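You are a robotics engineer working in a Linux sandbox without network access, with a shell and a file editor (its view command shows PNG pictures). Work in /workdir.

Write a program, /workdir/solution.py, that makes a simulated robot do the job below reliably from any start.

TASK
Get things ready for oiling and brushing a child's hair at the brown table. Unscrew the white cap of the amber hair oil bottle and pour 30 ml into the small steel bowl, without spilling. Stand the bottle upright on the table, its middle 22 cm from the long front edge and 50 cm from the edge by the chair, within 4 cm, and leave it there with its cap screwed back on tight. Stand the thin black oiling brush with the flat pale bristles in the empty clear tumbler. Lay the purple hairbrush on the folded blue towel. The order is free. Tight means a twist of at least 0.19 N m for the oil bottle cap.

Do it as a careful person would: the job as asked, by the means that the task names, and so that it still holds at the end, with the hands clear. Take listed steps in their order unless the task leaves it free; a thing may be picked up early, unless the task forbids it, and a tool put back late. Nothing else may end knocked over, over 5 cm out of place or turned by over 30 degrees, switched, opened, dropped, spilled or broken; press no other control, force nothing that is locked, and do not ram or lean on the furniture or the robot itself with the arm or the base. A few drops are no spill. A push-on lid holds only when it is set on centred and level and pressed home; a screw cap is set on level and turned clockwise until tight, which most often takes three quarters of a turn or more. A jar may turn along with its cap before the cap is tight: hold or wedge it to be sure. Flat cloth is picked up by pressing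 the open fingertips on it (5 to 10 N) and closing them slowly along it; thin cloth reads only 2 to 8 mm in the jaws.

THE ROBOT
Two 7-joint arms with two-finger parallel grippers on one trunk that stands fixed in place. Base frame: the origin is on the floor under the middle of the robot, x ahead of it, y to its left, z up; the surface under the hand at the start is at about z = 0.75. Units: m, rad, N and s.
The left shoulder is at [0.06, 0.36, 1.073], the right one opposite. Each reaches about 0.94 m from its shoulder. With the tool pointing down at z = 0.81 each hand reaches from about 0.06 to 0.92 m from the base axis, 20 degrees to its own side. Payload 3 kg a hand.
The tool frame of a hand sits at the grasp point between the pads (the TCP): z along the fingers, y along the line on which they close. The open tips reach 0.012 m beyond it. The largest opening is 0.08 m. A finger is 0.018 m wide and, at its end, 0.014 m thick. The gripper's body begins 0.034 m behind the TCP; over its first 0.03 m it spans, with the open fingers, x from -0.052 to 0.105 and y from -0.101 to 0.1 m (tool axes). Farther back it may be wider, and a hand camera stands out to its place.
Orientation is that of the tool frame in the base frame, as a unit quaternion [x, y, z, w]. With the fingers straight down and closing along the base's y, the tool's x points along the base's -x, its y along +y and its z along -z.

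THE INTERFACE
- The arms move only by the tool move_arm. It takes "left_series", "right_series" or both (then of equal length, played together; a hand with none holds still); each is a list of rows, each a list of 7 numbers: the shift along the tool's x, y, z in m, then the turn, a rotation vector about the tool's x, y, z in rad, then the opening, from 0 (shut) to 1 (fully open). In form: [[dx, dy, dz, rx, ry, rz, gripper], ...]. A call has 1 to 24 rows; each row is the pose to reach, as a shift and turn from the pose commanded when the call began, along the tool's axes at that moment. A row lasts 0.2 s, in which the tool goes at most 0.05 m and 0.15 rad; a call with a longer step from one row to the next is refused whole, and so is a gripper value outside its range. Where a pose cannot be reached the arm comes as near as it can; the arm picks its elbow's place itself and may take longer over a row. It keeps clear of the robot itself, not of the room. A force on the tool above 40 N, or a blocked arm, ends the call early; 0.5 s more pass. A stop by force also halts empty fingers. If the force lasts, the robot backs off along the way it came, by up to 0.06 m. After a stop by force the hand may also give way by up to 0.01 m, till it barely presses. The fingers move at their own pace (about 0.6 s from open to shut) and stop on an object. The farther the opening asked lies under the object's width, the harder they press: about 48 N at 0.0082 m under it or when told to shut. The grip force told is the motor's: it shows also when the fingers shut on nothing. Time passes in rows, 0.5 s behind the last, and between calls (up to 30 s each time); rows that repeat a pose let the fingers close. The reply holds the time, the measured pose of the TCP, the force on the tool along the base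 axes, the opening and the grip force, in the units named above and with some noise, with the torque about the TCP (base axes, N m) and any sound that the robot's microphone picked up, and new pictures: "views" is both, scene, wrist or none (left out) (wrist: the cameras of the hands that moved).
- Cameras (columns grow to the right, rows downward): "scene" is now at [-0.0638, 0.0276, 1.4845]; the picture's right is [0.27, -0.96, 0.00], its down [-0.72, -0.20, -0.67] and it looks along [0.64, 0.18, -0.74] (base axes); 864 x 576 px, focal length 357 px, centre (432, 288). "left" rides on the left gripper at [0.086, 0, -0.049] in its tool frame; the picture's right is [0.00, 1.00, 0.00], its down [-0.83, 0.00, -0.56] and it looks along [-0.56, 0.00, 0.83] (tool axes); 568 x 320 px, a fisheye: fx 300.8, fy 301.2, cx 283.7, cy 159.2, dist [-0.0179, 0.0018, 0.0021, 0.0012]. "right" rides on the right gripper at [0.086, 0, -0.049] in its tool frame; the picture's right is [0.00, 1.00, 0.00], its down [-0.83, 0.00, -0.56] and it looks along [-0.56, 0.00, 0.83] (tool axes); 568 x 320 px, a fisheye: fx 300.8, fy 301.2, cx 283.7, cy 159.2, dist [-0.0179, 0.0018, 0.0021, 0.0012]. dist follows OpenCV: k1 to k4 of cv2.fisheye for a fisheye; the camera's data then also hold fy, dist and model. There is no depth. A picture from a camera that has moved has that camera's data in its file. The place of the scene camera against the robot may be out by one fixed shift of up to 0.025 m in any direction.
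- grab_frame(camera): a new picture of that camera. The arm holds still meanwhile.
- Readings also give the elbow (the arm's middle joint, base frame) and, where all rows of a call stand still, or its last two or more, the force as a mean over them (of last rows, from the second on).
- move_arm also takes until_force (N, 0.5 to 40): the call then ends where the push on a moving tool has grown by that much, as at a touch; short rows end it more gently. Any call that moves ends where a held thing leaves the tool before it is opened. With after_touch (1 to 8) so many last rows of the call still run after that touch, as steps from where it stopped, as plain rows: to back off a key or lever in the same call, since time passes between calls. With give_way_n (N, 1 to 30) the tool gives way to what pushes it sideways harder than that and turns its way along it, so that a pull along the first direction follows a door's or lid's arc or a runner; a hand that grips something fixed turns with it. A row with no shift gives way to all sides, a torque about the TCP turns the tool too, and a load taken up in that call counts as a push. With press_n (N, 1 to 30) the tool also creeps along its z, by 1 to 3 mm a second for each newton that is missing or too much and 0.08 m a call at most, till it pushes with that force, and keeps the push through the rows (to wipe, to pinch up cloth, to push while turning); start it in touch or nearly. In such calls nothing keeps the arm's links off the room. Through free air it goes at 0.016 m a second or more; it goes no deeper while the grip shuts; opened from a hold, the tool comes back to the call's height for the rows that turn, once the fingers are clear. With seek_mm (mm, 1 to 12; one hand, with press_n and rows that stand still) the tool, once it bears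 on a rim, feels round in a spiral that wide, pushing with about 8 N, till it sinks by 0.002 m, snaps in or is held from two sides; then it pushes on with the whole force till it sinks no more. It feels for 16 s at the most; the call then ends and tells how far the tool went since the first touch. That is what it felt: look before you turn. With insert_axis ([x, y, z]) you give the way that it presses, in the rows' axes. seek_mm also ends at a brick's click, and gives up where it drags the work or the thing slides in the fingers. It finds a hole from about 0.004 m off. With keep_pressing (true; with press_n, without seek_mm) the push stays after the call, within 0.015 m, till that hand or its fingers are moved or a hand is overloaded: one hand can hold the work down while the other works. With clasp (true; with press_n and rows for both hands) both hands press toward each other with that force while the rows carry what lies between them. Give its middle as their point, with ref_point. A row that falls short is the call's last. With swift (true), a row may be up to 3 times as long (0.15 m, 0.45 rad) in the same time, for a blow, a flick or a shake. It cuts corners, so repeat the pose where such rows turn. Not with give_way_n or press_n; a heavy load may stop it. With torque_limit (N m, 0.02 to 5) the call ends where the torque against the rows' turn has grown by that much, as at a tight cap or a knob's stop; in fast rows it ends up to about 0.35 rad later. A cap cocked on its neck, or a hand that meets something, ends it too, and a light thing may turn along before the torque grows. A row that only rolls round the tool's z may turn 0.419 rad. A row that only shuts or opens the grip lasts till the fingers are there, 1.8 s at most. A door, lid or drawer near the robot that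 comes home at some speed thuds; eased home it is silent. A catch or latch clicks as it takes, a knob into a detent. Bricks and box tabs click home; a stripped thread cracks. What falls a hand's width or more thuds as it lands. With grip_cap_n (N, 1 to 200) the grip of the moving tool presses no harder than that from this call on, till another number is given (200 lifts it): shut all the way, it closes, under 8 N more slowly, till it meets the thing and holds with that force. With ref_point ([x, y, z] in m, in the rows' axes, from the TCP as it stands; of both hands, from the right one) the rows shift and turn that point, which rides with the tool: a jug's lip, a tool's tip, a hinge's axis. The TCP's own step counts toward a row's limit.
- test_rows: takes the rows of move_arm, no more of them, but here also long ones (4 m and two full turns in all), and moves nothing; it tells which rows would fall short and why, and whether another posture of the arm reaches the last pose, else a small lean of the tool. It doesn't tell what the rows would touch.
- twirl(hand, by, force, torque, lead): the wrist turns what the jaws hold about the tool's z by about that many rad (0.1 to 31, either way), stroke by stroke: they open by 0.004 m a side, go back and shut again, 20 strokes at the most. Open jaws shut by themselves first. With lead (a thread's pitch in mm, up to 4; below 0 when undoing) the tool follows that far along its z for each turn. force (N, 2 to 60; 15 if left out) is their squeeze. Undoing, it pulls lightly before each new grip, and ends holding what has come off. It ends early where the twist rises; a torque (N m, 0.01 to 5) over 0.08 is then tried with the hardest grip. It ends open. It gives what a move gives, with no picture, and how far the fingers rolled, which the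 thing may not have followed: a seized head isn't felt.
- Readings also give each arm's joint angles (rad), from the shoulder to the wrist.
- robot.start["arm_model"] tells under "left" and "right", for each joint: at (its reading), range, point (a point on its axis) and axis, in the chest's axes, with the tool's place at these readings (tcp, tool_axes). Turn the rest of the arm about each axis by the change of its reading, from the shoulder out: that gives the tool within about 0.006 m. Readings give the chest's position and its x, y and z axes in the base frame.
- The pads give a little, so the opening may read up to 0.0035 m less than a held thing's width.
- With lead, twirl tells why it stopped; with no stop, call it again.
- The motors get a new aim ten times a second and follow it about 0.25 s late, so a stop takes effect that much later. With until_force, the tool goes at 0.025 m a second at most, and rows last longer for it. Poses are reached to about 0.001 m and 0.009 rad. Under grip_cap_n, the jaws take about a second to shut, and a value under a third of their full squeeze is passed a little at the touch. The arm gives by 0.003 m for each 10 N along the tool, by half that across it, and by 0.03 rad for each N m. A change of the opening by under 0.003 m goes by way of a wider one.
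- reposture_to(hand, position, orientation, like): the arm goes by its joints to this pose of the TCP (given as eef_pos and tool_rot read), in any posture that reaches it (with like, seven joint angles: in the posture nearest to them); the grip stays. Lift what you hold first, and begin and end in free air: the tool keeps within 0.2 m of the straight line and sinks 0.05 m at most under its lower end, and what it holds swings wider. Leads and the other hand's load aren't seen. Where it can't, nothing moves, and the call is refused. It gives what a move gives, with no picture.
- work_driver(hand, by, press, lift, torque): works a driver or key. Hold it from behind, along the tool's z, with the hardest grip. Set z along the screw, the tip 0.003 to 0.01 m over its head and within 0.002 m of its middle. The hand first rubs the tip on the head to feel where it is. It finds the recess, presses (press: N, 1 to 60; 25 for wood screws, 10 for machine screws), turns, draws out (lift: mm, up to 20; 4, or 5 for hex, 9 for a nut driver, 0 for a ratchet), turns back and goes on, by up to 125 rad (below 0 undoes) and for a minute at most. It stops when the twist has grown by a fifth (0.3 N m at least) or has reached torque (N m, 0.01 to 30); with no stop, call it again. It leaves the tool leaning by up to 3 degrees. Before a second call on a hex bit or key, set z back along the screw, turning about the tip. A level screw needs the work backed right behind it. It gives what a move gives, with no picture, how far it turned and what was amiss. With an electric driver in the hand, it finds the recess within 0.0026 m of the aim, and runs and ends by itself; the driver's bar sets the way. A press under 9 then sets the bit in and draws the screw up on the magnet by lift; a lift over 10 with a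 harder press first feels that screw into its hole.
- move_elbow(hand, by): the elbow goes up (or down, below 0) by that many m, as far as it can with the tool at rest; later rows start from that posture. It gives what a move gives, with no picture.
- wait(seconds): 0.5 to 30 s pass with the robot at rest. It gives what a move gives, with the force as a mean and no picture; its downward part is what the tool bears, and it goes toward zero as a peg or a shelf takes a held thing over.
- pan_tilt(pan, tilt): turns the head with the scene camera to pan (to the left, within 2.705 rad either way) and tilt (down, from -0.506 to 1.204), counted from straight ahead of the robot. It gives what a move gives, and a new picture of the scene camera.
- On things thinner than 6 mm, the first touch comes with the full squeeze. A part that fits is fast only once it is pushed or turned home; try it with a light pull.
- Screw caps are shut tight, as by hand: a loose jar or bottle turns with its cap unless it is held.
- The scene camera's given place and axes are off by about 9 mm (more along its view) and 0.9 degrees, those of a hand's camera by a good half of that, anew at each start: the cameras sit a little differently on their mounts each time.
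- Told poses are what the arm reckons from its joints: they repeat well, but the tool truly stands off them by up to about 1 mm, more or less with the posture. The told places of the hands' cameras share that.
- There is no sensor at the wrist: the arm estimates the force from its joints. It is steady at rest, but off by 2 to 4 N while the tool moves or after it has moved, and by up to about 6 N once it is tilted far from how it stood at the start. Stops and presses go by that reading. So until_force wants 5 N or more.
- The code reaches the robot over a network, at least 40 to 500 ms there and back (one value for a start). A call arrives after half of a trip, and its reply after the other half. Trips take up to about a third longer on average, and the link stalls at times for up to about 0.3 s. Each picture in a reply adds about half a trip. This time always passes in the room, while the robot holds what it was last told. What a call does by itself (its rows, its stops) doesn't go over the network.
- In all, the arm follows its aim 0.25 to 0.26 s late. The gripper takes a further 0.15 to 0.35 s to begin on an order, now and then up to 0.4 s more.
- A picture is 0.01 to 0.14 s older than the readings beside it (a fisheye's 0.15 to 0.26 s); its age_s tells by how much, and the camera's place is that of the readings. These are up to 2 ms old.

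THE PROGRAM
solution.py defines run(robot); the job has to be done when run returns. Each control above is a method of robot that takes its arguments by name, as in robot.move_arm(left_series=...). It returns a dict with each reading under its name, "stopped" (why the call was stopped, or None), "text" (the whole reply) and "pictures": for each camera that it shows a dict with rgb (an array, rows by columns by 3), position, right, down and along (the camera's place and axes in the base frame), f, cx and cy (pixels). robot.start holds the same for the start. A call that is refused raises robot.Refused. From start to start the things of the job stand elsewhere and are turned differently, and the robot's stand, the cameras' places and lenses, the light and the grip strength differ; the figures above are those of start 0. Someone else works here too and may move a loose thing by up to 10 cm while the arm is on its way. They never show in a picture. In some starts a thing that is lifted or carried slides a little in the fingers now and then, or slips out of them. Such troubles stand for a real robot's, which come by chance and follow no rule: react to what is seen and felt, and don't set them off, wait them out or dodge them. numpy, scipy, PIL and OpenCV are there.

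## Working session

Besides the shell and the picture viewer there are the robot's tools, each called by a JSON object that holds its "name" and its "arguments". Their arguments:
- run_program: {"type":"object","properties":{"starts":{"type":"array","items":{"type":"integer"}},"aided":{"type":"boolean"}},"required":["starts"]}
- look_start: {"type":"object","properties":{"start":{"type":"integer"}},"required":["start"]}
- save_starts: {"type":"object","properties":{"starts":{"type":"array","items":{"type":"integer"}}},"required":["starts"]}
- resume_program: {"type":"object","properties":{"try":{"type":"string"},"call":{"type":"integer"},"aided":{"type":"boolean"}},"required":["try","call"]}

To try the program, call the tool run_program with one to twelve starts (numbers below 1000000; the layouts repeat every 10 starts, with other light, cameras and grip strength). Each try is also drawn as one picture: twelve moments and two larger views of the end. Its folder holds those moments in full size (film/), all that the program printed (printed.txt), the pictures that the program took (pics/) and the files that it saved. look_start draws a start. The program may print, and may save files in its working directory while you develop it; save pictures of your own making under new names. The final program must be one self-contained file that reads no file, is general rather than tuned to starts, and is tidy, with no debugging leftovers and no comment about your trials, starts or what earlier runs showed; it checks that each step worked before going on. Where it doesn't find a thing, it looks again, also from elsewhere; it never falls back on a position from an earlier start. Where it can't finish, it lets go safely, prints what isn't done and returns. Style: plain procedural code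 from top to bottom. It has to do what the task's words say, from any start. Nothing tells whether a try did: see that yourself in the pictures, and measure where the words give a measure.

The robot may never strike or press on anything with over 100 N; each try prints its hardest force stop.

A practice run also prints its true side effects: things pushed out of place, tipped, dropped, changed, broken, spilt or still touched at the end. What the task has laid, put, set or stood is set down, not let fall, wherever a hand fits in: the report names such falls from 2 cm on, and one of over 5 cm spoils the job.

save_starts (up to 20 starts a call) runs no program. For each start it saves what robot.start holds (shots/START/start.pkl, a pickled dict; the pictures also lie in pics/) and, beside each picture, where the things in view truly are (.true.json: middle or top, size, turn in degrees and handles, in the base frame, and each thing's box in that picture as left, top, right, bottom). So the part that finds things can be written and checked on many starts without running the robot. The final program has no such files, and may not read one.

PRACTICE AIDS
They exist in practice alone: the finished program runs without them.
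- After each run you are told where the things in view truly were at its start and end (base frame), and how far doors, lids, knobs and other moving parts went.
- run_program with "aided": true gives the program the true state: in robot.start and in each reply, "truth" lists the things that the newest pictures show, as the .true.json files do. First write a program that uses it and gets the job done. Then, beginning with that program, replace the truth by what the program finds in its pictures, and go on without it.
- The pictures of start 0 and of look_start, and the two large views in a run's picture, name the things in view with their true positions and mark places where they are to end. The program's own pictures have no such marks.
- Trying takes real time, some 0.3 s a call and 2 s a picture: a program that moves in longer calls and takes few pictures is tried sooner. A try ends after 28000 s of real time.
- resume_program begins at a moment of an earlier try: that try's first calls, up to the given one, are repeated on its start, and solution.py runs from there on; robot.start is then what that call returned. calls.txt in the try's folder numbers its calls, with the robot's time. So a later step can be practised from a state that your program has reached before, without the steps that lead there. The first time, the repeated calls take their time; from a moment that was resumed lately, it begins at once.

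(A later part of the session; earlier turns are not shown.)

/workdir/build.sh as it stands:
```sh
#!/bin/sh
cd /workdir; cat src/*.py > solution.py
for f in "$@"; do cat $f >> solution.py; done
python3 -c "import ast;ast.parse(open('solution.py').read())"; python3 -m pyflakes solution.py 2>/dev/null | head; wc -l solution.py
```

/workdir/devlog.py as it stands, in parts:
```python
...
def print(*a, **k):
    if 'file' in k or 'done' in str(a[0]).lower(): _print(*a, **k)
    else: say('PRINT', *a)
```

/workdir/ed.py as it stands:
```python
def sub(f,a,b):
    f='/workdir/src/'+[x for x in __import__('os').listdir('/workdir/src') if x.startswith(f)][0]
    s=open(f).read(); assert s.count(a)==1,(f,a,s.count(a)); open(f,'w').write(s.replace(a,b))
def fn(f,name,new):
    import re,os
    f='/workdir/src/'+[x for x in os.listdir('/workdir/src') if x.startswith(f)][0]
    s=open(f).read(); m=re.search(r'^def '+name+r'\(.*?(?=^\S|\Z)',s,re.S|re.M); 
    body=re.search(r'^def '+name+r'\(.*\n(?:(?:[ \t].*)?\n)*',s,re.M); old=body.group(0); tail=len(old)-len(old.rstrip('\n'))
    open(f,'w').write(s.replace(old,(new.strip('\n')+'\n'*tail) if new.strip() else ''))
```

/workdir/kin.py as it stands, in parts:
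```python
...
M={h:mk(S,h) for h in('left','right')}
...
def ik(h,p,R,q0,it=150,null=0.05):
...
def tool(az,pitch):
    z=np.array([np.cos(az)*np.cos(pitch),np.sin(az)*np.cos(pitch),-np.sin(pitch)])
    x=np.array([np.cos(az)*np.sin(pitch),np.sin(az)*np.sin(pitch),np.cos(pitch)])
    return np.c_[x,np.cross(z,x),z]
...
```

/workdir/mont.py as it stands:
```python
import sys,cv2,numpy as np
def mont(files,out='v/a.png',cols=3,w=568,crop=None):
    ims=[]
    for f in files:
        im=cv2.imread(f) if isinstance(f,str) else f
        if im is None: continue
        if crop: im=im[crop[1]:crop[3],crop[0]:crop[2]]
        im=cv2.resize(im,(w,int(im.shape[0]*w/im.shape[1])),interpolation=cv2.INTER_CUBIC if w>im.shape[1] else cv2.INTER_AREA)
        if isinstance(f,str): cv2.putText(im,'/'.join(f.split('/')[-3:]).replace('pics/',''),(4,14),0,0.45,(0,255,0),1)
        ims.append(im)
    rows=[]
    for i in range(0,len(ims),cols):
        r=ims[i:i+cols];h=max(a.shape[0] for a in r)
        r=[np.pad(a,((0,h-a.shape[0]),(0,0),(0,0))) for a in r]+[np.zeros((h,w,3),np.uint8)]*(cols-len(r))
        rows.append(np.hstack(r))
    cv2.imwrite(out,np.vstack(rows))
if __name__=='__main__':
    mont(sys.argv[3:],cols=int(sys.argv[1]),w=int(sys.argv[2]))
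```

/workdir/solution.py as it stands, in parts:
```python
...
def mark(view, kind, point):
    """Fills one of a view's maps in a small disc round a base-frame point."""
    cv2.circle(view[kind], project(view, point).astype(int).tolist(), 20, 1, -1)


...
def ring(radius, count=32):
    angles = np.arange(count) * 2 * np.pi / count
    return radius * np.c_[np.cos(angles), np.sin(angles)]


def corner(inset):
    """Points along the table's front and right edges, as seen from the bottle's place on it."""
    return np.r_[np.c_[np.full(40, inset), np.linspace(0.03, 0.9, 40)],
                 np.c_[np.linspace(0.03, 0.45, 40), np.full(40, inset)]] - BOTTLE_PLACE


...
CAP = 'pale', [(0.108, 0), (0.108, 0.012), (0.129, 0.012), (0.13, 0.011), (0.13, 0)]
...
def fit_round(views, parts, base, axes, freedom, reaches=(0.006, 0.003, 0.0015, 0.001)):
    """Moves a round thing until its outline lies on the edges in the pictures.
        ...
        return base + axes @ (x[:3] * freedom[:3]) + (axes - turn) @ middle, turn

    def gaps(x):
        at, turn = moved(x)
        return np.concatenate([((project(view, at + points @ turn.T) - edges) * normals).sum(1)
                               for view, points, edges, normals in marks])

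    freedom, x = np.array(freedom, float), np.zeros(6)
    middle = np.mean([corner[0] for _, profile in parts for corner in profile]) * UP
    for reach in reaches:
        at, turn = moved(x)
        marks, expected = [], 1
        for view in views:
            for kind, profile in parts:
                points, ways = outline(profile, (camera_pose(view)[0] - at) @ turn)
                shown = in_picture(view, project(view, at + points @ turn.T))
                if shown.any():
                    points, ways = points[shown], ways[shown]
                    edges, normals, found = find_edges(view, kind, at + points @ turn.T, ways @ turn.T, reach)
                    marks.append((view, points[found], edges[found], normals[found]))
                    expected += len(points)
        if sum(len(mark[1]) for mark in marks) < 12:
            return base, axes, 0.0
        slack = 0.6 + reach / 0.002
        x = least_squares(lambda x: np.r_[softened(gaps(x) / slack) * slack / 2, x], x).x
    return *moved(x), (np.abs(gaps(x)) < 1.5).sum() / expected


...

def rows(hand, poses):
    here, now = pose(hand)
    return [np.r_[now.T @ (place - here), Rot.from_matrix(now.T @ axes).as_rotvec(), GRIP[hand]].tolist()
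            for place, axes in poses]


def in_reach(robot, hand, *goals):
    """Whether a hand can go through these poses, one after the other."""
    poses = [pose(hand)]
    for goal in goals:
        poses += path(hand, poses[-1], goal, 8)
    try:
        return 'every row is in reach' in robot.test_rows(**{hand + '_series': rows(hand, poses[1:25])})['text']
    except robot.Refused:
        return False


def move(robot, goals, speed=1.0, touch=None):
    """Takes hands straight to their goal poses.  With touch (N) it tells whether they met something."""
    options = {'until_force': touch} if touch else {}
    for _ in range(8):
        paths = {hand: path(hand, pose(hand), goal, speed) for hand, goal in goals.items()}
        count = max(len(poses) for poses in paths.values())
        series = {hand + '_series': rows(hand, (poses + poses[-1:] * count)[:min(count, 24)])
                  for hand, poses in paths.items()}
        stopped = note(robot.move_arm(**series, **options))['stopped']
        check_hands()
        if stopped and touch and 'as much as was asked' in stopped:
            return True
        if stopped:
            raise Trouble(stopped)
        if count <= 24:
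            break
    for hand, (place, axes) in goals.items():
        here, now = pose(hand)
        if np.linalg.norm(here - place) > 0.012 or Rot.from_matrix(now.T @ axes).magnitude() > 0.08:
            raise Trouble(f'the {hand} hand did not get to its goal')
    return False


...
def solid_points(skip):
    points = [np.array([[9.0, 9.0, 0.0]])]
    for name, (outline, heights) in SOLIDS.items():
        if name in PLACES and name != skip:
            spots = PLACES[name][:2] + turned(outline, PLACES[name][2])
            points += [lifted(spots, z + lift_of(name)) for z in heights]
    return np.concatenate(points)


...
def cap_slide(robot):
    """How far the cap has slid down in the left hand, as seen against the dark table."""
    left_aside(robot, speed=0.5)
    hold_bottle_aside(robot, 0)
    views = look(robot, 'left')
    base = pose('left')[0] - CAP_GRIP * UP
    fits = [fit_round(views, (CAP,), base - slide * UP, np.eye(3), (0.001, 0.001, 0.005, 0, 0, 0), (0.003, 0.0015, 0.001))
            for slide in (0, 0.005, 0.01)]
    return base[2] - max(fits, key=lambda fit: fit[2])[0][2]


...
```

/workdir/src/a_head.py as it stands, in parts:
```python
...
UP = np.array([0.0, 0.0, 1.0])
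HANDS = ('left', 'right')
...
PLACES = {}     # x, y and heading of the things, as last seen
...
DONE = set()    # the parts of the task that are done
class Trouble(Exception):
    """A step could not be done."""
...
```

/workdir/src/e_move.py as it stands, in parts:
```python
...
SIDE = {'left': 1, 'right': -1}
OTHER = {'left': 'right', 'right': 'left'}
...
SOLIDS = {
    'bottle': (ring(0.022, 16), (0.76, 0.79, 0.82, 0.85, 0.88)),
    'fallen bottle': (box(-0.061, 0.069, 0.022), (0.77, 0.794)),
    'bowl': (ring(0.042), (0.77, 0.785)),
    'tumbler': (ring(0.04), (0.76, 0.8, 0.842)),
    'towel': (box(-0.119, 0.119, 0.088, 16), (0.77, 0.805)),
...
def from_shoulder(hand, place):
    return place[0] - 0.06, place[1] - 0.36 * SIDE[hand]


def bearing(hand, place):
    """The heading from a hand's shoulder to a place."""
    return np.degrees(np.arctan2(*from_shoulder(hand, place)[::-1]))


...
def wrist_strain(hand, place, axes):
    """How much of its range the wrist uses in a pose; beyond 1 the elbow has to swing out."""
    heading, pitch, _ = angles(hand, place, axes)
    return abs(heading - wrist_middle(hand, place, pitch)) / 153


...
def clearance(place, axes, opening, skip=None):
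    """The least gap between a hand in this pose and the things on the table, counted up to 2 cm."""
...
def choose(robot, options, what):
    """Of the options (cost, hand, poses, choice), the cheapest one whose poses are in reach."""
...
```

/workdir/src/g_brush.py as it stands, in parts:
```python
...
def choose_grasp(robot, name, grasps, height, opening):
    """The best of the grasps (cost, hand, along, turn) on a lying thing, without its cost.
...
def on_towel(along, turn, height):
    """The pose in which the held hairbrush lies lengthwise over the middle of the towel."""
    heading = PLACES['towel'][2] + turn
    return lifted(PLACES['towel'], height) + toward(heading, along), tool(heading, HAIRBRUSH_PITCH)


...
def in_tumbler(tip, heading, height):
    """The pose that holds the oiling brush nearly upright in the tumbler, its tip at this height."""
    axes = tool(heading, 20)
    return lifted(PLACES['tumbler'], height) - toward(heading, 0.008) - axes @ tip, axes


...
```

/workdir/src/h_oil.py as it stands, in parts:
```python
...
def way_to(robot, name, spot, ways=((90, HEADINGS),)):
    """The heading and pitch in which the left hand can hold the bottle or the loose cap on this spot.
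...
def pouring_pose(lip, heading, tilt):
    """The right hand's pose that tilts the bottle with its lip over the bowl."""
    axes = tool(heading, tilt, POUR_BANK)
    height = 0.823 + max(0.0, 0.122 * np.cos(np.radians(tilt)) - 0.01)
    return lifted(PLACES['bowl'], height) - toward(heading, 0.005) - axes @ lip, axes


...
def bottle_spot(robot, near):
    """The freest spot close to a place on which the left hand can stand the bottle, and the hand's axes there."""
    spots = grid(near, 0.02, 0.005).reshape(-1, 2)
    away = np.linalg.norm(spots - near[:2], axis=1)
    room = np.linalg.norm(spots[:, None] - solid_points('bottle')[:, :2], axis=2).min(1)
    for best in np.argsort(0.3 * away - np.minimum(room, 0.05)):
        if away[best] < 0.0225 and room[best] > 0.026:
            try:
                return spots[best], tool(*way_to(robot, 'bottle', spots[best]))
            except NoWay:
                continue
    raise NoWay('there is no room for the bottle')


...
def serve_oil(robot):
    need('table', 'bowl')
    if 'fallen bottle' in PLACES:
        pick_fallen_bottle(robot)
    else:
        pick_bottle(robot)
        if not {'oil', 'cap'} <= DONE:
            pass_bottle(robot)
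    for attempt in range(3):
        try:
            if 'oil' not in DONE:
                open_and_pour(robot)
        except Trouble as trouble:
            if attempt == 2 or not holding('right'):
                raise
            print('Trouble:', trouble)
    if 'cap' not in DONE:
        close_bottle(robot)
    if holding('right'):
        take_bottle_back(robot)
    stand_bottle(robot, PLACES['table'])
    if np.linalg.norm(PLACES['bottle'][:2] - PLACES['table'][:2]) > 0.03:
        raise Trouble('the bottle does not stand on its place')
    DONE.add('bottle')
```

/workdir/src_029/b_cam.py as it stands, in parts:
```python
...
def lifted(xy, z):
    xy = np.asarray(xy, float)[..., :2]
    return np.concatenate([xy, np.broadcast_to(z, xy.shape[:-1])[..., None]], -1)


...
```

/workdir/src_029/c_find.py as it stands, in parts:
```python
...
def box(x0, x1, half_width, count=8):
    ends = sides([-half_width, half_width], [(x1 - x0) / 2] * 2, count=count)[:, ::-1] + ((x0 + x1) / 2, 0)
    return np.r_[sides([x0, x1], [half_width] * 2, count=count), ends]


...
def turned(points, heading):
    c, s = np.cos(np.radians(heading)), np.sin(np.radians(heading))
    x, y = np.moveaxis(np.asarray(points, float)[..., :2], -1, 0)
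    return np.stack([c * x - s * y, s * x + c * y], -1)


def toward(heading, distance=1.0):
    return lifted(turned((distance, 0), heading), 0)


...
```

```bash
cd /workdir && python3 - <<'E'
from ed import *
sub('h',"away[best] < 0.0225","away[best] < 0.021")
sub('h',"> 0.03:\n        raise Trouble('the bottle does not stand","> 0.028:\n        raise Trouble('the bottle does not stand")
E
cat > t71.py <<'E'
from dev import *
import kin, collections
for f in 'efgh': exec(open(glob.glob(f'src/{f}_*.py')[0]).read())
def in_reach(robot,hand,*goals):
    q=kin.M[hand]['at']
    for p,R in goals:
        best=None
        for d in (0,-2,2):
            q0=q.copy(); q0[6]+=d
            qq,e,mg=kin.ik(hand,p,R,q0,it=60)
            if e<2e-3: best=qq; break
        if best is None: return False
        q=best
    return True
rng=np.random.default_rng(int(sys.argv[1]))
def layout():
    while True:
        fx=rng.choice([.30,.35]); g=np.array([fx+.22,rng.choice([-.038,.012,.062]),0]); dy=g[1]-.012
        P=dict(table=g)
        P['hairbrush']=np.array([fx+rng.uniform(.04,.10),dy+rng.uniform(-.16,.06),rng.choice([-90,90])+rng.uniform(-20,20)])
        P['towel']=np.array([fx+rng.uniform(.09,.15),dy+rng.uniform(.2,.4),rng.uniform(0,180)])
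        P['oiling brush']=np.array([fx+rng.uniform(.05,.2),dy+rng.uniform(-.42,-.12),rng.uniform(0,360)])
        P['tumbler']=np.array([fx+rng.uniform(.32,.48),dy+rng.uniform(.02,.2),0])
        P['bowl']=np.array([fx+rng.uniform(.03,.22),dy+rng.uniform(-.33,-.08),0])
        P['bottle']=np.array([fx+rng.uniform(.15,.25),dy+rng.uniform(-.03,.1),0])
        out={n:P[n][:2]+turned(SOLIDS[n][0],P[n][2]) for n in ('hairbrush','towel','tumbler','bowl','bottle')}
        out['oiling brush']=P['oiling brush'][:2]+turned(box(-.085,.085,.017),P['oiling brush'][2])
        ns=list(out)
        if all(np.linalg.norm(out[a][:,None]-out[b],axis=2).min()>.025 for i,a in enumerate(ns) for b in ns[:i]) and np.linalg.norm(out['bowl']-g[:2],axis=1).min()>.03 and all(o[:,0].min()>fx-.03 for o in out.values()): return P
C=collections.Counter()
def t(name,f):
    try: return f()
    except NoWay as e: C[name]+=1; print(name,{k:v.round(3).tolist() for k,v in PLACES.items()}) if C[name]<3 else 0; return None
for it in range(int(sys.argv[2])):
    PLACES.clear(); PLACES.update(layout()); DONE.clear(); DONE.add('cap'); C['n']+=1
    hands = HANDS if PLACES['towel'][1] < 0.22 else ['left']
    grasps = [(abs(along + 0.05) * 20 + abs(turn - 180) / 250 + (hand == 'right') * 2, hand, along, turn) for hand in hands for along in (-0.035, -0.05, -0.065, -0.08, -0.095) for turn in (180, 0)]
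    try: r=choose_grasp(None,'hairbrush',grasps,.7655,.6)
    except NoWay:
        C['hb postponed']+=1; b=PLACES['bottle']; PLACES['bottle']=PLACES['table']
        try: r=choose_grasp(None,'hairbrush',grasps,.7655,.6)
        except NoWay:
            C['hb shift']+=1; del PLACES['bottle']; r=t('hb',lambda:choose_grasp(None,'hairbrush',grasps,.7655,.6))
        PLACES['bottle']=b; late=True
    else: late=False
    if r:
        hand,along,flip=r; along*=np.cos(np.radians(flip))
        turn=t('towel',lambda:choose(None,[(wrist_strain(hand,*on_towel(along,turn,.81)),hand,[on_towel(along,turn,.94),on_towel(along,turn,.81)],turn) for turn in (0,180)],''))
        if not late: PLACES['hairbrush']=PLACES['towel']+(0,0,(turn or 0)+flip)
    hands=[h for h in HANDS if np.hypot(*from_shoulder(h,PLACES['tumbler']))<.865]
    G=lambda hands:[(abs(along + 0.06) * 50 + abs(turn - 180) / 5 + (hand == 'left') * 8, hand, along, turn) for hand in hands for along in (-0.06, -0.05, -0.07) for turn in range(150, 211, 10)]
    try: hand,along,_=choose_grasp(None,'oiling brush',G(hands),.7625,.4)
    except NoWay:
        C['relay']+=1; t('ob',lambda:choose_grasp(None,'oiling brush',G(HANDS),.7625,.4)); hand,along=(hands or ['left'])[0],-.06
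    tip=np.array([along-.0845,0,.008]); o=[]
    for cost,turn in enumerate((60,75,45,90,30,105)):
        heading=bearing(hand,PLACES['tumbler'])-SIDE[hand]*turn; poses=[in_tumbler(tip,heading,h) for h in (.92,.76)]; gap=clearance(*poses[1],.5,'tumbler')
        if gap>.005: o.append((cost-200*gap,hand,poses,heading))
    h=t('insert',lambda:choose(None,o,''))
    oh=OTHER[hand]; o=[]
    for cost,turn in enumerate((60,80,40,100,20)):
        heading=bearing(oh,PLACES['tumbler'])-SIDE[oh]*turn; spot=lifted(PLACES['tumbler'],1.05)-toward(heading,.18),tool(heading,42); o.append((cost,oh,[spot],spot))
    t('watch',lambda:choose(None,o,''))
    PLACES['standing brush']=np.r_[PLACES['tumbler'][:2],h or 90]
    t('bottle',lambda:way_to(None,'bottle',PLACES['bottle'])); del PLACES['bottle']
    lip=np.array([.09,0,.003]); o=[]
    for cost,heading in enumerate((105,120,90,135,75,150)):
        poses=[pouring_pose(lip,heading,70),pouring_pose(lip,heading,100)]
        if clearance(*poses[0],.55,'bowl')>.01: o.append((cost,'right',poses,heading))
    heading=t('pour',lambda:choose(None,o,'')) or 105; o=[]
    for cost,(side,pitch) in enumerate(((0,98),(-20,98),(20,98),(0,110),(-40,98),(40,98))):
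        camera=lifted(PLACES['bowl'],.765+1.11*.17)+toward(heading+side,.17); axes=tool(heading+side,pitch); place=camera-axes@(.086,0,-.049)
        o.append((cost,'left',[(place+.08*UP,axes),(place,axes)],(place,axes)))
    t('look',lambda:choose(None,o,''))
    t('stand',lambda:bottle_spot(None,PLACES['table']))
print(C)
E
(OMP_NUM_THREADS=1 timeout 500 python3 t71.py 1 150 > v/mc1.txt 2>&1 &) ; OMP_NUM_THREADS=1 timeout 500 python3 t71.py 2 150 > v/mc2.txt 2>&1; sleep 15; cat v/mc1.txt v/mc2.txt | cut -c1-330
```

```text
ob {'table': [0.57, 0.062, 0.0], 'hairbrush': [0.478, 0.278, 53.898], 'towel': [0.478, 0.278, 53.898], 'oiling brush': [0.54, -0.108, 246.775], 'tumbler': [0.798, 0.137, 0.0], 'bowl': [0.555, -0.266, 0.0], 'bottle': [0.515, 0.028, 0.0]}
ob {'table': [0.57, 0.062, 0.0], 'hairbrush': [0.48, 0.337, 85.5], 'towel': [0.48, 0.337, 85.5], 'oiling brush': [0.526, -0.083, 224.898], 'tumbler': [0.8, 0.105, 0.0], 'bowl': [0.515, -0.221, 0.0], 'bottle': [0.599, 0.04, 0.0]}
Counter({'n': 150, 'hb postponed': 20, 'relay': 7, 'ob': 2, 'hb shift': 2})
hb {'table': [0.52, 0.012, 0.0], 'hairbrush': [0.354, 0.029, -72.949], 'towel': [0.45, 0.25, 105.036], 'oiling brush': [0.434, -0.159, 146.459], 'tumbler': [0.763, 0.069, 0.0], 'bowl': [0.407, -0.279, 0.0]}
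ob {'table': [0.57, 0.062, 0.0], 'hairbrush': [0.489, 0.309, 213.763], 'towel': [0.489, 0.309, 33.763], 'oiling brush': [0.527, -0.117, 271.836], 'tumbler': [0.804, 0.207, 0.0], 'bowl': [0.441, -0.267, 0.0], 'bottle': [0.529, 0.036, 0.0]}
Counter({'n': 150, 'relay': 15, 'hb postponed': 12, 'hb shift': 1, 'hb': 1, 'ob': 1})
```

```bash
cd /workdir && for f in src/*.py; do python3 - "$f" <<'E'
import sys
f=sys.argv[1]; s=open(f).read().strip('\n')+'\n'
open(f,'w').write(s if 'a_head' in f else '\n\n'+s)
E
done; ./build.sh; awk 'length>120{print FILENAME": "FNR": "length}' src/*.py; python3 - <<'E'
import ast,re,builtins
s=open('/workdir/solution.py').read(); t=ast.parse(s)
names=[n.name for n in t.body if isinstance(n,(ast.FunctionDef,ast.ClassDef))]+[x.id for n in t.body if isinstance(n,ast.Assign) for x in n.targets if isinstance(x,ast.Name)]
print('unused',[n for n in names if len(re.findall(r'\b'+n+r'\b',s))<2], 'dups',{n for n in names if names.count(n)>1})
used={n.id for n in ast.walk(t) if isinstance(n,ast.Name) and isinstance(n.ctx,ast.Load)}
defined={n.id for n in ast.walk(t) if isinstance(n,ast.Name) and not isinstance(n.ctx,ast.Load)}|{a.arg for n in ast.walk(t) if isinstance(n,ast.arguments) for a in n.args+[n.vararg]*bool(n.vararg)}|{n.name for n in ast.walk(t) if isinstance(n,(ast.FunctionDef,ast.ClassDef,ast.ExceptHandler))}|set(dir(builtins))
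print('undefined',used-defined)
for f in t.body:
    if isinstance(f,ast.FunctionDef):
        st={n.id for n in ast.walk(f) if isinstance(n,ast.Name) and isinstance(n.ctx,ast.Store)}|{a.arg for a in f.args.args}
        ld={n.id for n in ast.walk(f) if isinstance(n,ast.Name) and isinstance(n.ctx,ast.Load)}
        if st-ld-{'_'}: print(f.name,'unused local',st-ld-{'_'})
        sh=st&set(names)
        if sh: print(f.name,'shadows',sh)
print(len(s.split('\n')), re.findall(r'\n\n\n\n',s))
E
```

```text
1703 solution.py
src/h_oil.py: 398: 122
unused ['run'] dups set()
undefined {'np', 'cv2', 'least_squares', 'Rot', 're'}
ring shadows {'angles'}
best_place shadows {'rows'}
find_edges shadows {'rows'}
fit_round shadows {'corner', 'mark'}
solid_points shadows {'outline'}
1704 []
```

```bash
cd /workdir && python3 - <<'E'
from ed import *
sub('h',"""    fits = [fit_round(views, (CAP,), base - slide * UP, np.eye(3), (0.001, 0.001, 0.005, 0, 0, 0), (0.003, 0.0015, 0.001))
            for slide in (0, 0.005, 0.01)]""","""    freedom, reaches = (0.001, 0.001, 0.005, 0, 0, 0), (0.003, 0.0015, 0.001)
    fits = [fit_round(views, (CAP,), base - slide * UP, np.eye(3), freedom, reaches) for slide in (0, 0.005, 0.01)]""")
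sub('c',"""    angles = np.arange(count) * 2 * np.pi / count
    return radius * np.c_[np.cos(angles), np.sin(angles)]""","""    turns = np.arange(count) * 2 * np.pi / count
    return radius * np.c_[np.cos(turns), np.sin(turns)]""")
sub('e',"def rows(hand, poses):","def rows_to(hand, poses):")
sub('e',"rows(hand, poses[1:25])","rows_to(hand, poses[1:25])")
sub('e',"rows(hand, (poses + poses","rows_to(hand, (poses + poses")
sub('e',"for name, (outline, heights) in SOLIDS.items():","for name, (shape, heights) in SOLIDS.items():")
sub('e',"turned(outline, PLACES[name][2])","turned(shape, PLACES[name][2])")
sub('d',"np.mean([corner[0] for _, profile in parts for corner in profile])","np.mean([height for _, profile in parts for height, _ in profile])")
sub('d',"sum(len(mark[1]) for mark in marks)","sum(len(points) for _, points, _, _ in marks)")
E
grep -n "rows(" src/*.py devlog.py; ./build.sh devlog.py; python3 -c "import ast;ast.parse(open('solution.py').read())"
```

```text
src/e_move.py:101:        return 'every row is in reach' in robot.test_rows(**{hand + '_series': rows_to(hand, poses[1:25])})['text']
1769 solution.py
```

{"name": "run_program", "arguments": {"starts": [30,31,34,35,36,39]}}

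```text
start 30: the program ran to its end; ended at 540 s after 306 calls; force stops 0; side effects: none; picture: runs/030_start30/film.png
truly, at the start (base frame, m): hair oil bottle middle [0.518, 0.017, 0.811], turned -152.0 degrees; steel oil bowl middle [0.397, -0.187, 0.769], turned -57.0 degrees; table front strip top [0.478, 0.14, 0.75], turned -90.0 degrees; oiling brush middle [0.539, -0.136, 0.754], turned 122.0 degrees; tumbler middle [0.677, 0.048, 0.796], turned -132.0 degrees; hairbrush middle [0.431, 0.0, 0.77], turned -90.0 degrees; folded hand towel middle [0.453, 0.392, 0.777], turned 86.0 degrees; oil bottle cap middle [0.518, 0.017, 0.869], turned -152.0 degrees; charging plug middle [0.674, 0.245, 0.753], turned 141.0 degrees; folded notice middle [0.674, 0.443, 0.765], its own corners [[0.59, 0.408, 0.75], [0.61, 0.392, 0.807], [0.711, 0.516, 0.807], [0.691, 0.532, 0.75]], 53% lying open; phone middle [0.746, 0.352, 0.754], turned 141.0 degrees; hair band middle [0.725, -0.203, 0.752]; hair piece middle [0.66, -0.325, 0.753], its own corners [[0.641, -0.185, 0.753], [0.621, -0.425, 0.753], [0.693, -0.465, 0.753], [0.679, -0.185, 0.753]], 100% lying open; dressing comb middle [0.72, -0.078, 0.752], turned -20.0 degrees; pin box lid middle [0.828, -0.208, 0.774], turned to -0.0 degrees (shut 0.0, open 115.0)
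truly, at the end (base frame, m): hair oil bottle middle [0.568, 0.012, 0.811], turned -154.0 degrees; steel oil bowl middle [0.397, -0.187, 0.769], turned -57.0 degrees; table front strip top [0.478, 0.14, 0.75], turned -90.0 degrees; oiling brush middle [0.677, 0.071, 0.832], turned -88.0 degrees; tumbler middle [0.677, 0.048, 0.796], turned -132.0 degrees; hairbrush middle [0.456, 0.389, 0.825], turned -95.0 degrees; folded hand towel middle [0.453, 0.392, 0.777], turned 86.0 degrees; folded notice middle [0.674, 0.443, 0.765], its own corners [[0.59, 0.408, 0.75], [0.61, 0.392, 0.807], [0.711, 0.516, 0.807], [0.691, 0.532, 0.75]], 53% lying open; hair piece middle [0.66, -0.325, 0.753], its own corners [[0.641, -0.185, 0.753], [0.621, -0.425, 0.753], [0.693, -0.465, 0.753], [0.679, -0.185, 0.753]], 100% lying open; charging plug middle [0.674, 0.245, 0.753], turned 141.0 degrees
truly, parts that move: pin box lid turns from 0 (shut) to 115 (open) degrees: -0 at the start, -0 to -0 on the way, -0 at the end; section clip jaw turns from 0 (shut) to 26 (open) degrees: -0 at the start, -0 to -0 on the way, -0 at the end; orange hair clip jaw turns from 0 (shut) to 26 (open) degrees: -0 at the start, -0 to -0 on the way, -0 at the end; card wallet flap turns from 0 (shut) to 170 (open) degrees: -0 at the start, -0 to -0 on the way, -0 at the end; radio tuning knob turns from 0 (shut) to 270 (open) degrees: 0 at the start, 0 to 0 on the way, 0 at the end; right arm of the glasses turns from 0 (shut) to 78 (open) degrees: -0 at the start, -0 to -0 on the way, -0 at the end; radio volume knob turns from 0 (shut) to 270 (open) degrees: 0 at the start, 0 to 0 on the way, 0 at the end
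All done.

start 31: the program ran to its end; ended at 573 s after 256 calls; force stops 0; side effects: none; picture: runs/030_start31/film.png
truly, at the start (base frame, m): hair oil bottle middle [0.511, -0.009, 0.811], turned -91.0 degrees; steel oil bowl middle [0.499, -0.317, 0.769], turned 163.0 degrees; table front strip top [0.428, 0.14, 0.75], turned -90.0 degrees; oiling brush middle [0.377, -0.275, 0.754], turned 94.0 degrees; tumbler middle [0.707, 0.116, 0.799], turned 169.0 degrees; hairbrush middle [0.363, 0.013, 0.77], turned 91.0 degrees; folded hand towel middle [0.402, 0.295, 0.777], turned 103.0 degrees; oil bottle cap middle [0.511, -0.009, 0.869], turned -91.0 degrees; charging plug middle [0.624, 0.245, 0.753], turned 141.0 degrees; phone middle [0.696, 0.352, 0.754], turned 141.0 degrees; hair piece middle [0.61, -0.325, 0.753], its own corners [[0.591, -0.185, 0.753], [0.571, -0.425, 0.753], [0.643, -0.465, 0.753], [0.629, -0.185, 0.753]], 100% lying open; hair band middle [0.675, -0.203, 0.752]; card wallet flap middle [0.947, 0.169, 0.869], turned to -0.0 degrees (shut 0.0, open 170.0); card wallet middle [0.947, 0.17, 0.862], turned -36.0 degrees; trinket box lid middle [0.993, 0.214, 0.904], turned to -0.0 degrees (shut 0.0, open 105.0); charging cable middle [0.801, 0.126, 0.762]
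truly, at the end (base frame, m): hair oil bottle middle [0.519, 0.014, 0.811], turned -87.0 degrees; steel oil bowl middle [0.499, -0.317, 0.769], turned 163.0 degrees; table front strip top [0.428, 0.14, 0.75], turned -90.0 degrees; oiling brush middle [0.702, 0.142, 0.833], turned -82.0 degrees; tumbler middle [0.707, 0.116, 0.799], turned 169.0 degrees; hairbrush middle [0.41, 0.283, 0.825], turned 104.0 degrees; folded hand towel middle [0.402, 0.295, 0.777], turned 103.0 degrees; folded notice middle [0.624, 0.443, 0.765], its own corners [[0.54, 0.408, 0.75], [0.56, 0.392, 0.807], [0.661, 0.516, 0.807], [0.641, 0.532, 0.75]], 53% lying open; hair piece middle [0.61, -0.325, 0.753], its own corners [[0.591, -0.185, 0.753], [0.571, -0.425, 0.753], [0.643, -0.465, 0.753], [0.629, -0.185, 0.753]], 100% lying open; charging plug middle [0.624, 0.245, 0.753], turned 141.0 degrees; phone middle [0.696, 0.352, 0.754], turned 141.0 degrees
truly, parts that move: card wallet flap turns from 0 (shut) to 170 (open) degrees: -0 at the start, -0 to -0 on the way, -0 at the end; trinket box lid turns from 0 (shut) to 105 (open) degrees: -0 at the start, -0 to -0 on the way, -0 at the end; pin box lid turns from 0 (shut) to 115 (open) degrees: -0 at the start, -0 to -0 on the way, -0 at the end; section clip jaw turns from 0 (shut) to 26 (open) degrees: -0 at the start, -0 to -0 on the way, -0 at the end; orange hair clip jaw turns from 0 (shut) to 26 (open) degrees: -0 at the start, -0 to -0 on the way, -0 at the end; radio tuning knob turns from 0 (shut) to 270 (open) degrees: 0 at the start, 0 to 0 on the way, 0 at the end; radio volume knob turns from 0 (shut) to 270 (open) degrees: 0 at the start, 0 to 0 on the way, 0 at the end
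All done.

start 34: the program ran to its end; ended at 673 s after 380 calls; force stops 0; side effects: none; picture: runs/030_start34/film.png
truly, at the start (base frame, m): hair oil bottle middle [0.507, 0.04, 0.811], turned 70.0 degrees; steel oil bowl middle [0.506, -0.086, 0.769], turned -77.0 degrees; table front strip top [0.428, 0.19, 0.75], turned -90.0 degrees; oiling brush middle [0.407, -0.222, 0.754], turned 80.0 degrees; tumbler middle [0.803, 0.098, 0.796], turned -66.0 degrees; hairbrush middle [0.39, 0.043, 0.77], turned 92.0 degrees; folded hand towel middle [0.44, 0.33, 0.777], turned -90.0 degrees; oil bottle cap middle [0.507, 0.04, 0.869], turned 70.0 degrees; charging plug middle [0.624, 0.295, 0.753], turned 141.0 degrees; hair band middle [0.675, -0.153, 0.752]; hair piece middle [0.61, -0.275, 0.753], its own corners [[0.591, -0.135, 0.753], [0.571, -0.375, 0.753], [0.643, -0.415, 0.753], [0.629, -0.135, 0.753]], 100% lying open; phone middle [0.696, 0.402, 0.754], turned 141.0 degrees; folded notice middle [0.624, 0.493, 0.765], its own corners [[0.54, 0.458, 0.75], [0.56, 0.442, 0.807], [0.661, 0.566, 0.807], [0.641, 0.582, 0.75]], 53% lying open; pin box lid middle [0.778, -0.158, 0.774], turned to -0.0 degrees (shut 0.0, open 115.0); dressing comb middle [0.67, -0.028, 0.752], turned -20.0 degrees; talc bottle cap middle [0.922, -0.153, 0.889], turned -36.0 degrees
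truly, at the end (base frame, m): hair oil bottle middle [0.52, 0.061, 0.811], turned 72.0 degrees; steel oil bowl middle [0.506, -0.086, 0.769], turned -77.0 degrees; table front strip top [0.428, 0.19, 0.75], turned -90.0 degrees; oiling brush middle [0.803, 0.075, 0.832], turned 90.0 degrees; tumbler middle [0.803, 0.098, 0.796], turned -66.0 degrees; hairbrush middle [0.443, 0.32, 0.825], turned 91.0 degrees; folded hand towel middle [0.44, 0.33, 0.777], turned -90.0 degrees; folded notice middle [0.624, 0.493, 0.765], its own corners [[0.54, 0.458, 0.75], [0.56, 0.442, 0.807], [0.661, 0.566, 0.807], [0.641, 0.582, 0.75]], 53% lying open; hair piece middle [0.61, -0.275, 0.753], its own corners [[0.591, -0.135, 0.753], [0.571, -0.375, 0.753], [0.643, -0.415, 0.753], [0.629, -0.135, 0.753]], 100% lying open; charging plug middle [0.624, 0.295, 0.753], turned 141.0 degrees; phone middle [0.696, 0.402, 0.754], turned 141.0 degrees; oil bottle cap middle [0.52, 0.061, 0.869], turned -14.0 degrees
truly, parts that move: pin box lid turns from 0 (shut) to 115 (open) degrees: -0 at the start, -0 to -0 on the way, -0 at the end; section clip jaw turns from 0 (shut) to 26 (open) degrees: -0 at the start, -0 to -0 on the way, -0 at the end; card wallet flap turns from 0 (shut) to 170 (open) degrees: -0 at the start, -0 to -0 on the way, -0 at the end; orange hair clip jaw turns from 0 (shut) to 26 (open) degrees: -0 at the start, -0 to -0 on the way, -0 at the end; right arm of the glasses turns from 0 (shut) to 78 (open) degrees: -0 at the start, -0 to -0 on the way, -0 at the end; left arm of the glasses turns from 0 (shut) to 78 (open) degrees: -0 at the start, -0 to -0 on the way, -0 at the end; trinket box lid turns from 0 (shut) to 105 (open) degrees: -0 at the start,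 -0 to -0 on the way, -0 at the end
All done.

start 35: the program ran to its end; ended at 557 s after 294 calls; force stops 0; side effects: none; picture: runs/030_start35/film.png
truly, at the start (base frame, m): hair oil bottle middle [0.481, -0.009, 0.811], turned 81.0 degrees; steel oil bowl middle [0.486, -0.139, 0.769], turned -21.0 degrees; table front strip top [0.428, 0.09, 0.75], turned -90.0 degrees; oiling brush middle [0.416, -0.433, 0.754], turned -105.0 degrees; tumbler middle [0.727, 0.072, 0.798], turned -62.0 degrees; hairbrush middle [0.381, -0.05, 0.77], turned -90.0 degrees; folded hand towel middle [0.406, 0.226, 0.777], turned 92.0 degrees; oil bottle cap middle [0.481, -0.009, 0.869], turned 81.0 degrees; hair band middle [0.675, -0.253, 0.752]; talc bottle cap middle [0.922, -0.253, 0.889], turned -36.0 degrees; pin box lid middle [0.778, -0.258, 0.774], turned to -0.0 degrees (shut 0.0, open 115.0); hair piece middle [0.61, -0.375, 0.753], its own corners [[0.591, -0.235, 0.753], [0.571, -0.475, 0.753], [0.643, -0.515, 0.753], [0.629, -0.235, 0.753]], 100% lying open; pin box middle [0.778, -0.257, 0.76], turned -34.0 degrees; dressing comb middle [0.67, -0.128, 0.752], turned -20.0 degrees; section clip jaw middle [0.77, -0.39, 0.758], turned to -0.0 degrees (shut 0.0, open 26.0); section clip middle [0.77, -0.385, 0.751], turned -86.0 degrees
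truly, at the end (base frame, m): hair oil bottle middle [0.533, -0.032, 0.811], turned 80.0 degrees; steel oil bowl middle [0.486, -0.139, 0.769], turned -21.0 degrees; table front strip top [0.428, 0.09, 0.75], turned -90.0 degrees; oiling brush middle [0.722, 0.097, 0.833], turned -80.0 degrees; tumbler middle [0.727, 0.072, 0.798], turned -63.0 degrees; hairbrush middle [0.41, 0.23, 0.825], turned -89.0 degrees; folded hand towel middle [0.406, 0.226, 0.777], turned 92.0 degrees; folded notice middle [0.624, 0.393, 0.765], its own corners [[0.54, 0.358, 0.75], [0.56, 0.342, 0.807], [0.661, 0.466, 0.807], [0.641, 0.482, 0.75]], 53% lying open; hair piece middle [0.61, -0.375, 0.753], its own corners [[0.591, -0.235, 0.753], [0.571, -0.475, 0.753], [0.643, -0.515, 0.753], [0.629, -0.235, 0.753]], 100% lying open; phone middle [0.696, 0.302, 0.754], turned 141.0 degrees; hair band middle [0.675, -0.253, 0.752]; charging plug middle [0.624, 0.195, 0.753], turned 141.0 degrees
truly, parts that move: pin box lid turns from 0 (shut) to 115 (open) degrees: -0 at the start, -0 to -0 on the way, -0 at the end; section clip jaw turns from 0 (shut) to 26 (open) degrees: -0 at the start, -0 to -0 on the way, -0 at the end; orange hair clip jaw turns from 0 (shut) to 26 (open) degrees: -0 at the start, -0 to -0 on the way, -0 at the end; card wallet flap turns from 0 (shut) to 170 (open) degrees: -0 at the start, -0 to -0 on the way, -0 at the end; trinket box lid turns from 0 (shut) to 105 (open) degrees: -0 at the start, -0 to -0 on the way, -0 at the end; radio tuning knob turns from 0 (shut) to 270 (open) degrees: 0 at the start, 0 to 0 on the way, 0 at the end; sticker booklet cover turns from 0 (shut) to 180 (open) degrees: -0 at the start, -0 to -0 on the way, -0 at the end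; radio volume knob turns from 0 (shut) to 270 (open) degrees: 0 at the start, 0 to 0 on the way, 0 at the end
All done.

start 36: the program ran to its end; ended at 587 s after 311 calls; force stops 0; side effects: none; picture: runs/030_start36/film.png
truly, at the start (base frame, m): hair oil bottle middle [0.492, 0.088, 0.811], turned 151.0 degrees; steel oil bowl middle [0.507, -0.214, 0.769], turned -78.0 degrees; table front strip top [0.478, 0.14, 0.75], turned -90.0 degrees; oiling brush middle [0.511, -0.378, 0.754], turned -9.0 degrees; tumbler middle [0.808, 0.182, 0.796], turned -58.0 degrees; hairbrush middle [0.385, -0.143, 0.77], turned -87.0 degrees; folded hand towel middle [0.458, 0.314, 0.777], turned -108.0 degrees; oil bottle cap middle [0.492, 0.088, 0.869], turned 151.0 degrees; charging plug middle [0.674, 0.245, 0.753], turned 141.0 degrees; hair piece middle [0.66, -0.325, 0.753], its own corners [[0.641, -0.185, 0.753], [0.621, -0.425, 0.753], [0.693, -0.465, 0.753], [0.679, -0.185, 0.753]], 100% lying open; hair band middle [0.725, -0.203, 0.752]
truly, at the end (base frame, m): hair oil bottle middle [0.567, 0.012, 0.811], turned 150.0 degrees; steel oil bowl middle [0.507, -0.214, 0.769], turned -78.0 degrees; table front strip top [0.478, 0.14, 0.75], turned -90.0 degrees; oiling brush middle [0.815, 0.16, 0.832], turned 104.0 degrees; tumbler middle [0.808, 0.182, 0.796], turned -58.0 degrees; hairbrush middle [0.455, 0.314, 0.825], turned -109.0 degrees; folded hand towel middle [0.458, 0.314, 0.777], turned -108.0 degrees; folded notice middle [0.674, 0.443, 0.765], its own corners [[0.59, 0.408, 0.75], [0.61, 0.392, 0.807], [0.711, 0.516, 0.807], [0.691, 0.532, 0.75]], 53% lying open; hair piece middle [0.66, -0.325, 0.753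], its own corners [[0.641, -0.185, 0.753], [0.621, -0.425, 0.753], [0.693, -0.465, 0.753], [0.679, -0.185, 0.753]], 100% lying open; charging plug middle [0.674, 0.245, 0.753], turned 141.0 degrees
truly, parts that move: pin box lid turns from 0 (shut) to 115 (open) degrees: -0 at the start, -0 to -0 on the way, -0 at the end; section clip jaw turns from 0 (shut) to 26 (open) degrees: -0 at the start, -0 to -0 on the way, -0 at the end; orange hair clip jaw turns from 0 (shut) to 26 (open) degrees: -0 at the start, -0 to -0 on the way, -0 at the end; card wallet flap turns from 0 (shut) to 170 (open) degrees: -0 at the start, -0 to -0 on the way, -0 at the end; right arm of the glasses turns from 0 (shut) to 78 (open) degrees: -0 at the start, -0 to -0 on the way, -0 at the end; trinket box lid turns from 0 (shut) to 105 (open) degrees: -0 at the start, -0 to -0 on the way, -0 at the end; sticker booklet cover turns from 0 (shut) to 180 (open) degrees: -0 at the start, -0 to -0 on the way, -0 at the end; radio tuning knob turns from 0 (shut) to 270 (open) degrees: 0 at the start, 0 to 0 on the way, 0 at the end
All done.

start 39: the program ran to its end; ended at 467 s after 296 calls; force stops 0; side effects: none; picture: runs/030_start39/film.png
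truly, at the start (base frame, m): hair oil bottle middle [0.581, 0.13, 0.811], turned -36.0 degrees; steel oil bowl middle [0.53, -0.07, 0.769], turned -90.0 degrees; table front strip top [0.478, 0.19, 0.75], turned -90.0 degrees; oiling brush middle [0.41, -0.18, 0.754], turned -177.0 degrees; tumbler middle [0.699, 0.231, 0.796], turned 17.0 degrees; hairbrush middle [0.392, 0.032, 0.77], turned 81.0 degrees; folded hand towel middle [0.49, 0.33, 0.777], turned -90.0 degrees; oil bottle cap middle [0.581, 0.13, 0.869], turned -36.0 degrees; hair piece middle [0.66, -0.275, 0.753], its own corners [[0.641, -0.135, 0.753], [0.621, -0.375, 0.753], [0.693, -0.415, 0.753], [0.679, -0.135, 0.753]], 100% lying open; hair band middle [0.725, -0.153, 0.752]; charging plug middle [0.674, 0.295, 0.753], turned 141.0 degrees; dressing comb middle [0.72, -0.028, 0.752], turned -20.0 degrees; pin box lid middle [0.828, -0.158, 0.774], turned to -0.0 degrees (shut 0.0, open 115.0)
truly, at the end (base frame, m): hair oil bottle middle [0.569, 0.06, 0.811], turned -34.0 degrees; steel oil bowl middle [0.53, -0.07, 0.769], turned -90.0 degrees; table front strip top [0.478, 0.19, 0.75], turned -90.0 degrees; oiling brush middle [0.707, 0.209, 0.832], turned 113.0 degrees; tumbler middle [0.699, 0.231, 0.796], turned 17.0 degrees; hairbrush middle [0.489, 0.32, 0.825], turned 92.0 degrees; folded hand towel middle [0.49, 0.33, 0.777], turned -90.0 degrees; folded notice middle [0.674, 0.493, 0.765], its own corners [[0.59, 0.458, 0.75], [0.61, 0.442, 0.807], [0.711, 0.566, 0.807], [0.691, 0.582, 0.75]], 53% lying open; hair piece middle [0.66, -0.275, 0.753], its own corners [[0.641, -0.135, 0.753], [0.621, -0.375, 0.753], [0.693, -0.415, 0.753], [0.679, -0.135, 0.753]], 100% lying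 open; charging plug middle [0.674, 0.295, 0.753], turned 141.0 degrees; oil bottle cap middle [0.569, 0.06, 0.869], turned -123.0 degrees
truly, parts that move: pin box lid turns from 0 (shut) to 115 (open) degrees: -0 at the start, -0 to -0 on the way, -0 at the end; section clip jaw turns from 0 (shut) to 26 (open) degrees: -0 at the start, -0 to -0 on the way, -0 at the end; orange hair clip jaw turns from 0 (shut) to 26 (open) degrees: -0 at the start, -0 to -0 on the way, -0 at the end; card wallet flap turns from 0 (shut) to 170 (open) degrees: -0 at the start, -0 to -0 on the way, -0 at the end; right arm of the glasses turns from 0 (shut) to 78 (open) degrees: -0 at the start, -0 to -0 on the way, -0 at the end; radio tuning knob turns from 0 (shut) to 270 (open) degrees: 0 at the start, 0 to 0 on the way, 0 at the end; radio volume knob turns from 0 (shut) to 270 (open) degrees: 0 at the start, 0 to 0 on the way, 0 at the end
All done.
```

```bash
cd /workdir; for s in 30 31 34 35 36 39; do echo "== $s"; grep -E "PRINT|SOUND|STOP (screw|unscrew)" runs/030_start$s/dev.txt | cut -c1-170; grep read_oil runs/030_start$s/dev.txt | tail -4 | awk '{printf "%s@%s ", $5, $7}'; echo; done
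```

```text
== 30
  27.0 PRINT Trouble: there is no clear way to the hairbrush
 261.0 STOP unscrew_cap<open_and_pour it has come off its thread and is still held ['rolled: -5.428'] [0.4899, -0.0209, 1.0457] [0.4881, -0.0142, 0.9471]
 447.5 STOP screw_cap_on<close_bottle the twist at the wrist rose to the torque asked for ['rolled: 4.468'] [0.4915, -0.021, 1.0372] [0.4891, -0.0153, 0.9457]
27.4@93.0 27.4@93.6 29.2@94.1 37.5@69.8 
== 31
 296.8 STOP unscrew_cap<open_and_pour it has come off its thread and is still held ['rolled: -5.428'] [0.4888, -0.0201, 1.0453] [0.4881, -0.0145, 0.9467]
 509.9 STOP screw_cap_on<close_bottle the twist at the wrist rose to the torque asked for ['rolled: 4.555'] [0.4903, -0.0214, 1.0376] [0.4896, -0.016, 0.9461]
25.1@92.9 26.5@93.5 29.2@94.5 38.0@70.1 
== 34
 124.6 PRINT Trouble: the oiling brush is not properly between the fingers
 255.7 STOP unscrew_cap<open_and_pour it has come off its thread and is still held ['rolled: -5.428'] [0.49, -0.0206, 1.0455] [0.4892, -0.0151, 0.946]
 274.1 PRINT Trouble: the cap has slipped out of the left hand
 502.8 STOP screw_cap_on<close_bottle the twist at the wrist rose to the torque asked for ['rolled: 4.468'] [0.49, -0.0202, 1.039] [0.4892, -0.0149, 0.9462]
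24.7@92.8 26.5@92.9 28.3@93.4 33.5@70.1 
== 35
  29.9 PRINT Trouble: there is no clear way to the hairbrush
 270.0 STOP unscrew_cap<open_and_pour it has come off its thread and is still held ['rolled: -5.428'] [0.4898, -0.0194, 1.0459] [0.4888, -0.0157, 0.9462]
 458.9 STOP screw_cap_on<close_bottle the twist at the wrist rose to the torque asked for ['rolled: 4.468'] [0.4913, -0.0195, 1.0381] [0.4894, -0.0157, 0.9454]
27.8@93.5 27.4@93.5 29.7@93.5 35.5@70.4 
== 36
 339.4 STOP unscrew_cap<open_and_pour it has come off its thread and is still held ['rolled: -5.428'] [0.4897, -0.0193, 1.0467] [0.489, -0.0145, 0.9466]
 529.2 STOP screw_cap_on<close_bottle the twist at the wrist rose to the torque asked for ['rolled: 4.468'] [0.4912, -0.0203, 1.0394] [0.4897, -0.015, 0.9466]
25.6@92.7 26.0@93.2 29.2@93.8 35.5@69.9 
== 39
 248.4 STOP unscrew_cap<open_and_pour it has come off its thread and is still held ['rolled: -5.428'] [0.4905, -0.0193, 1.0466] [0.489, -0.0152, 0.9464]
 419.5 STOP screw_cap_on<close_bottle the twist at the wrist rose to the torque asked for ['rolled: 4.468'] [0.4898, -0.0214, 1.0375] [0.4895, -0.0152, 0.9456]
27.4@93.0 27.4@93.7 28.3@93.7 35.0@70.2 
```

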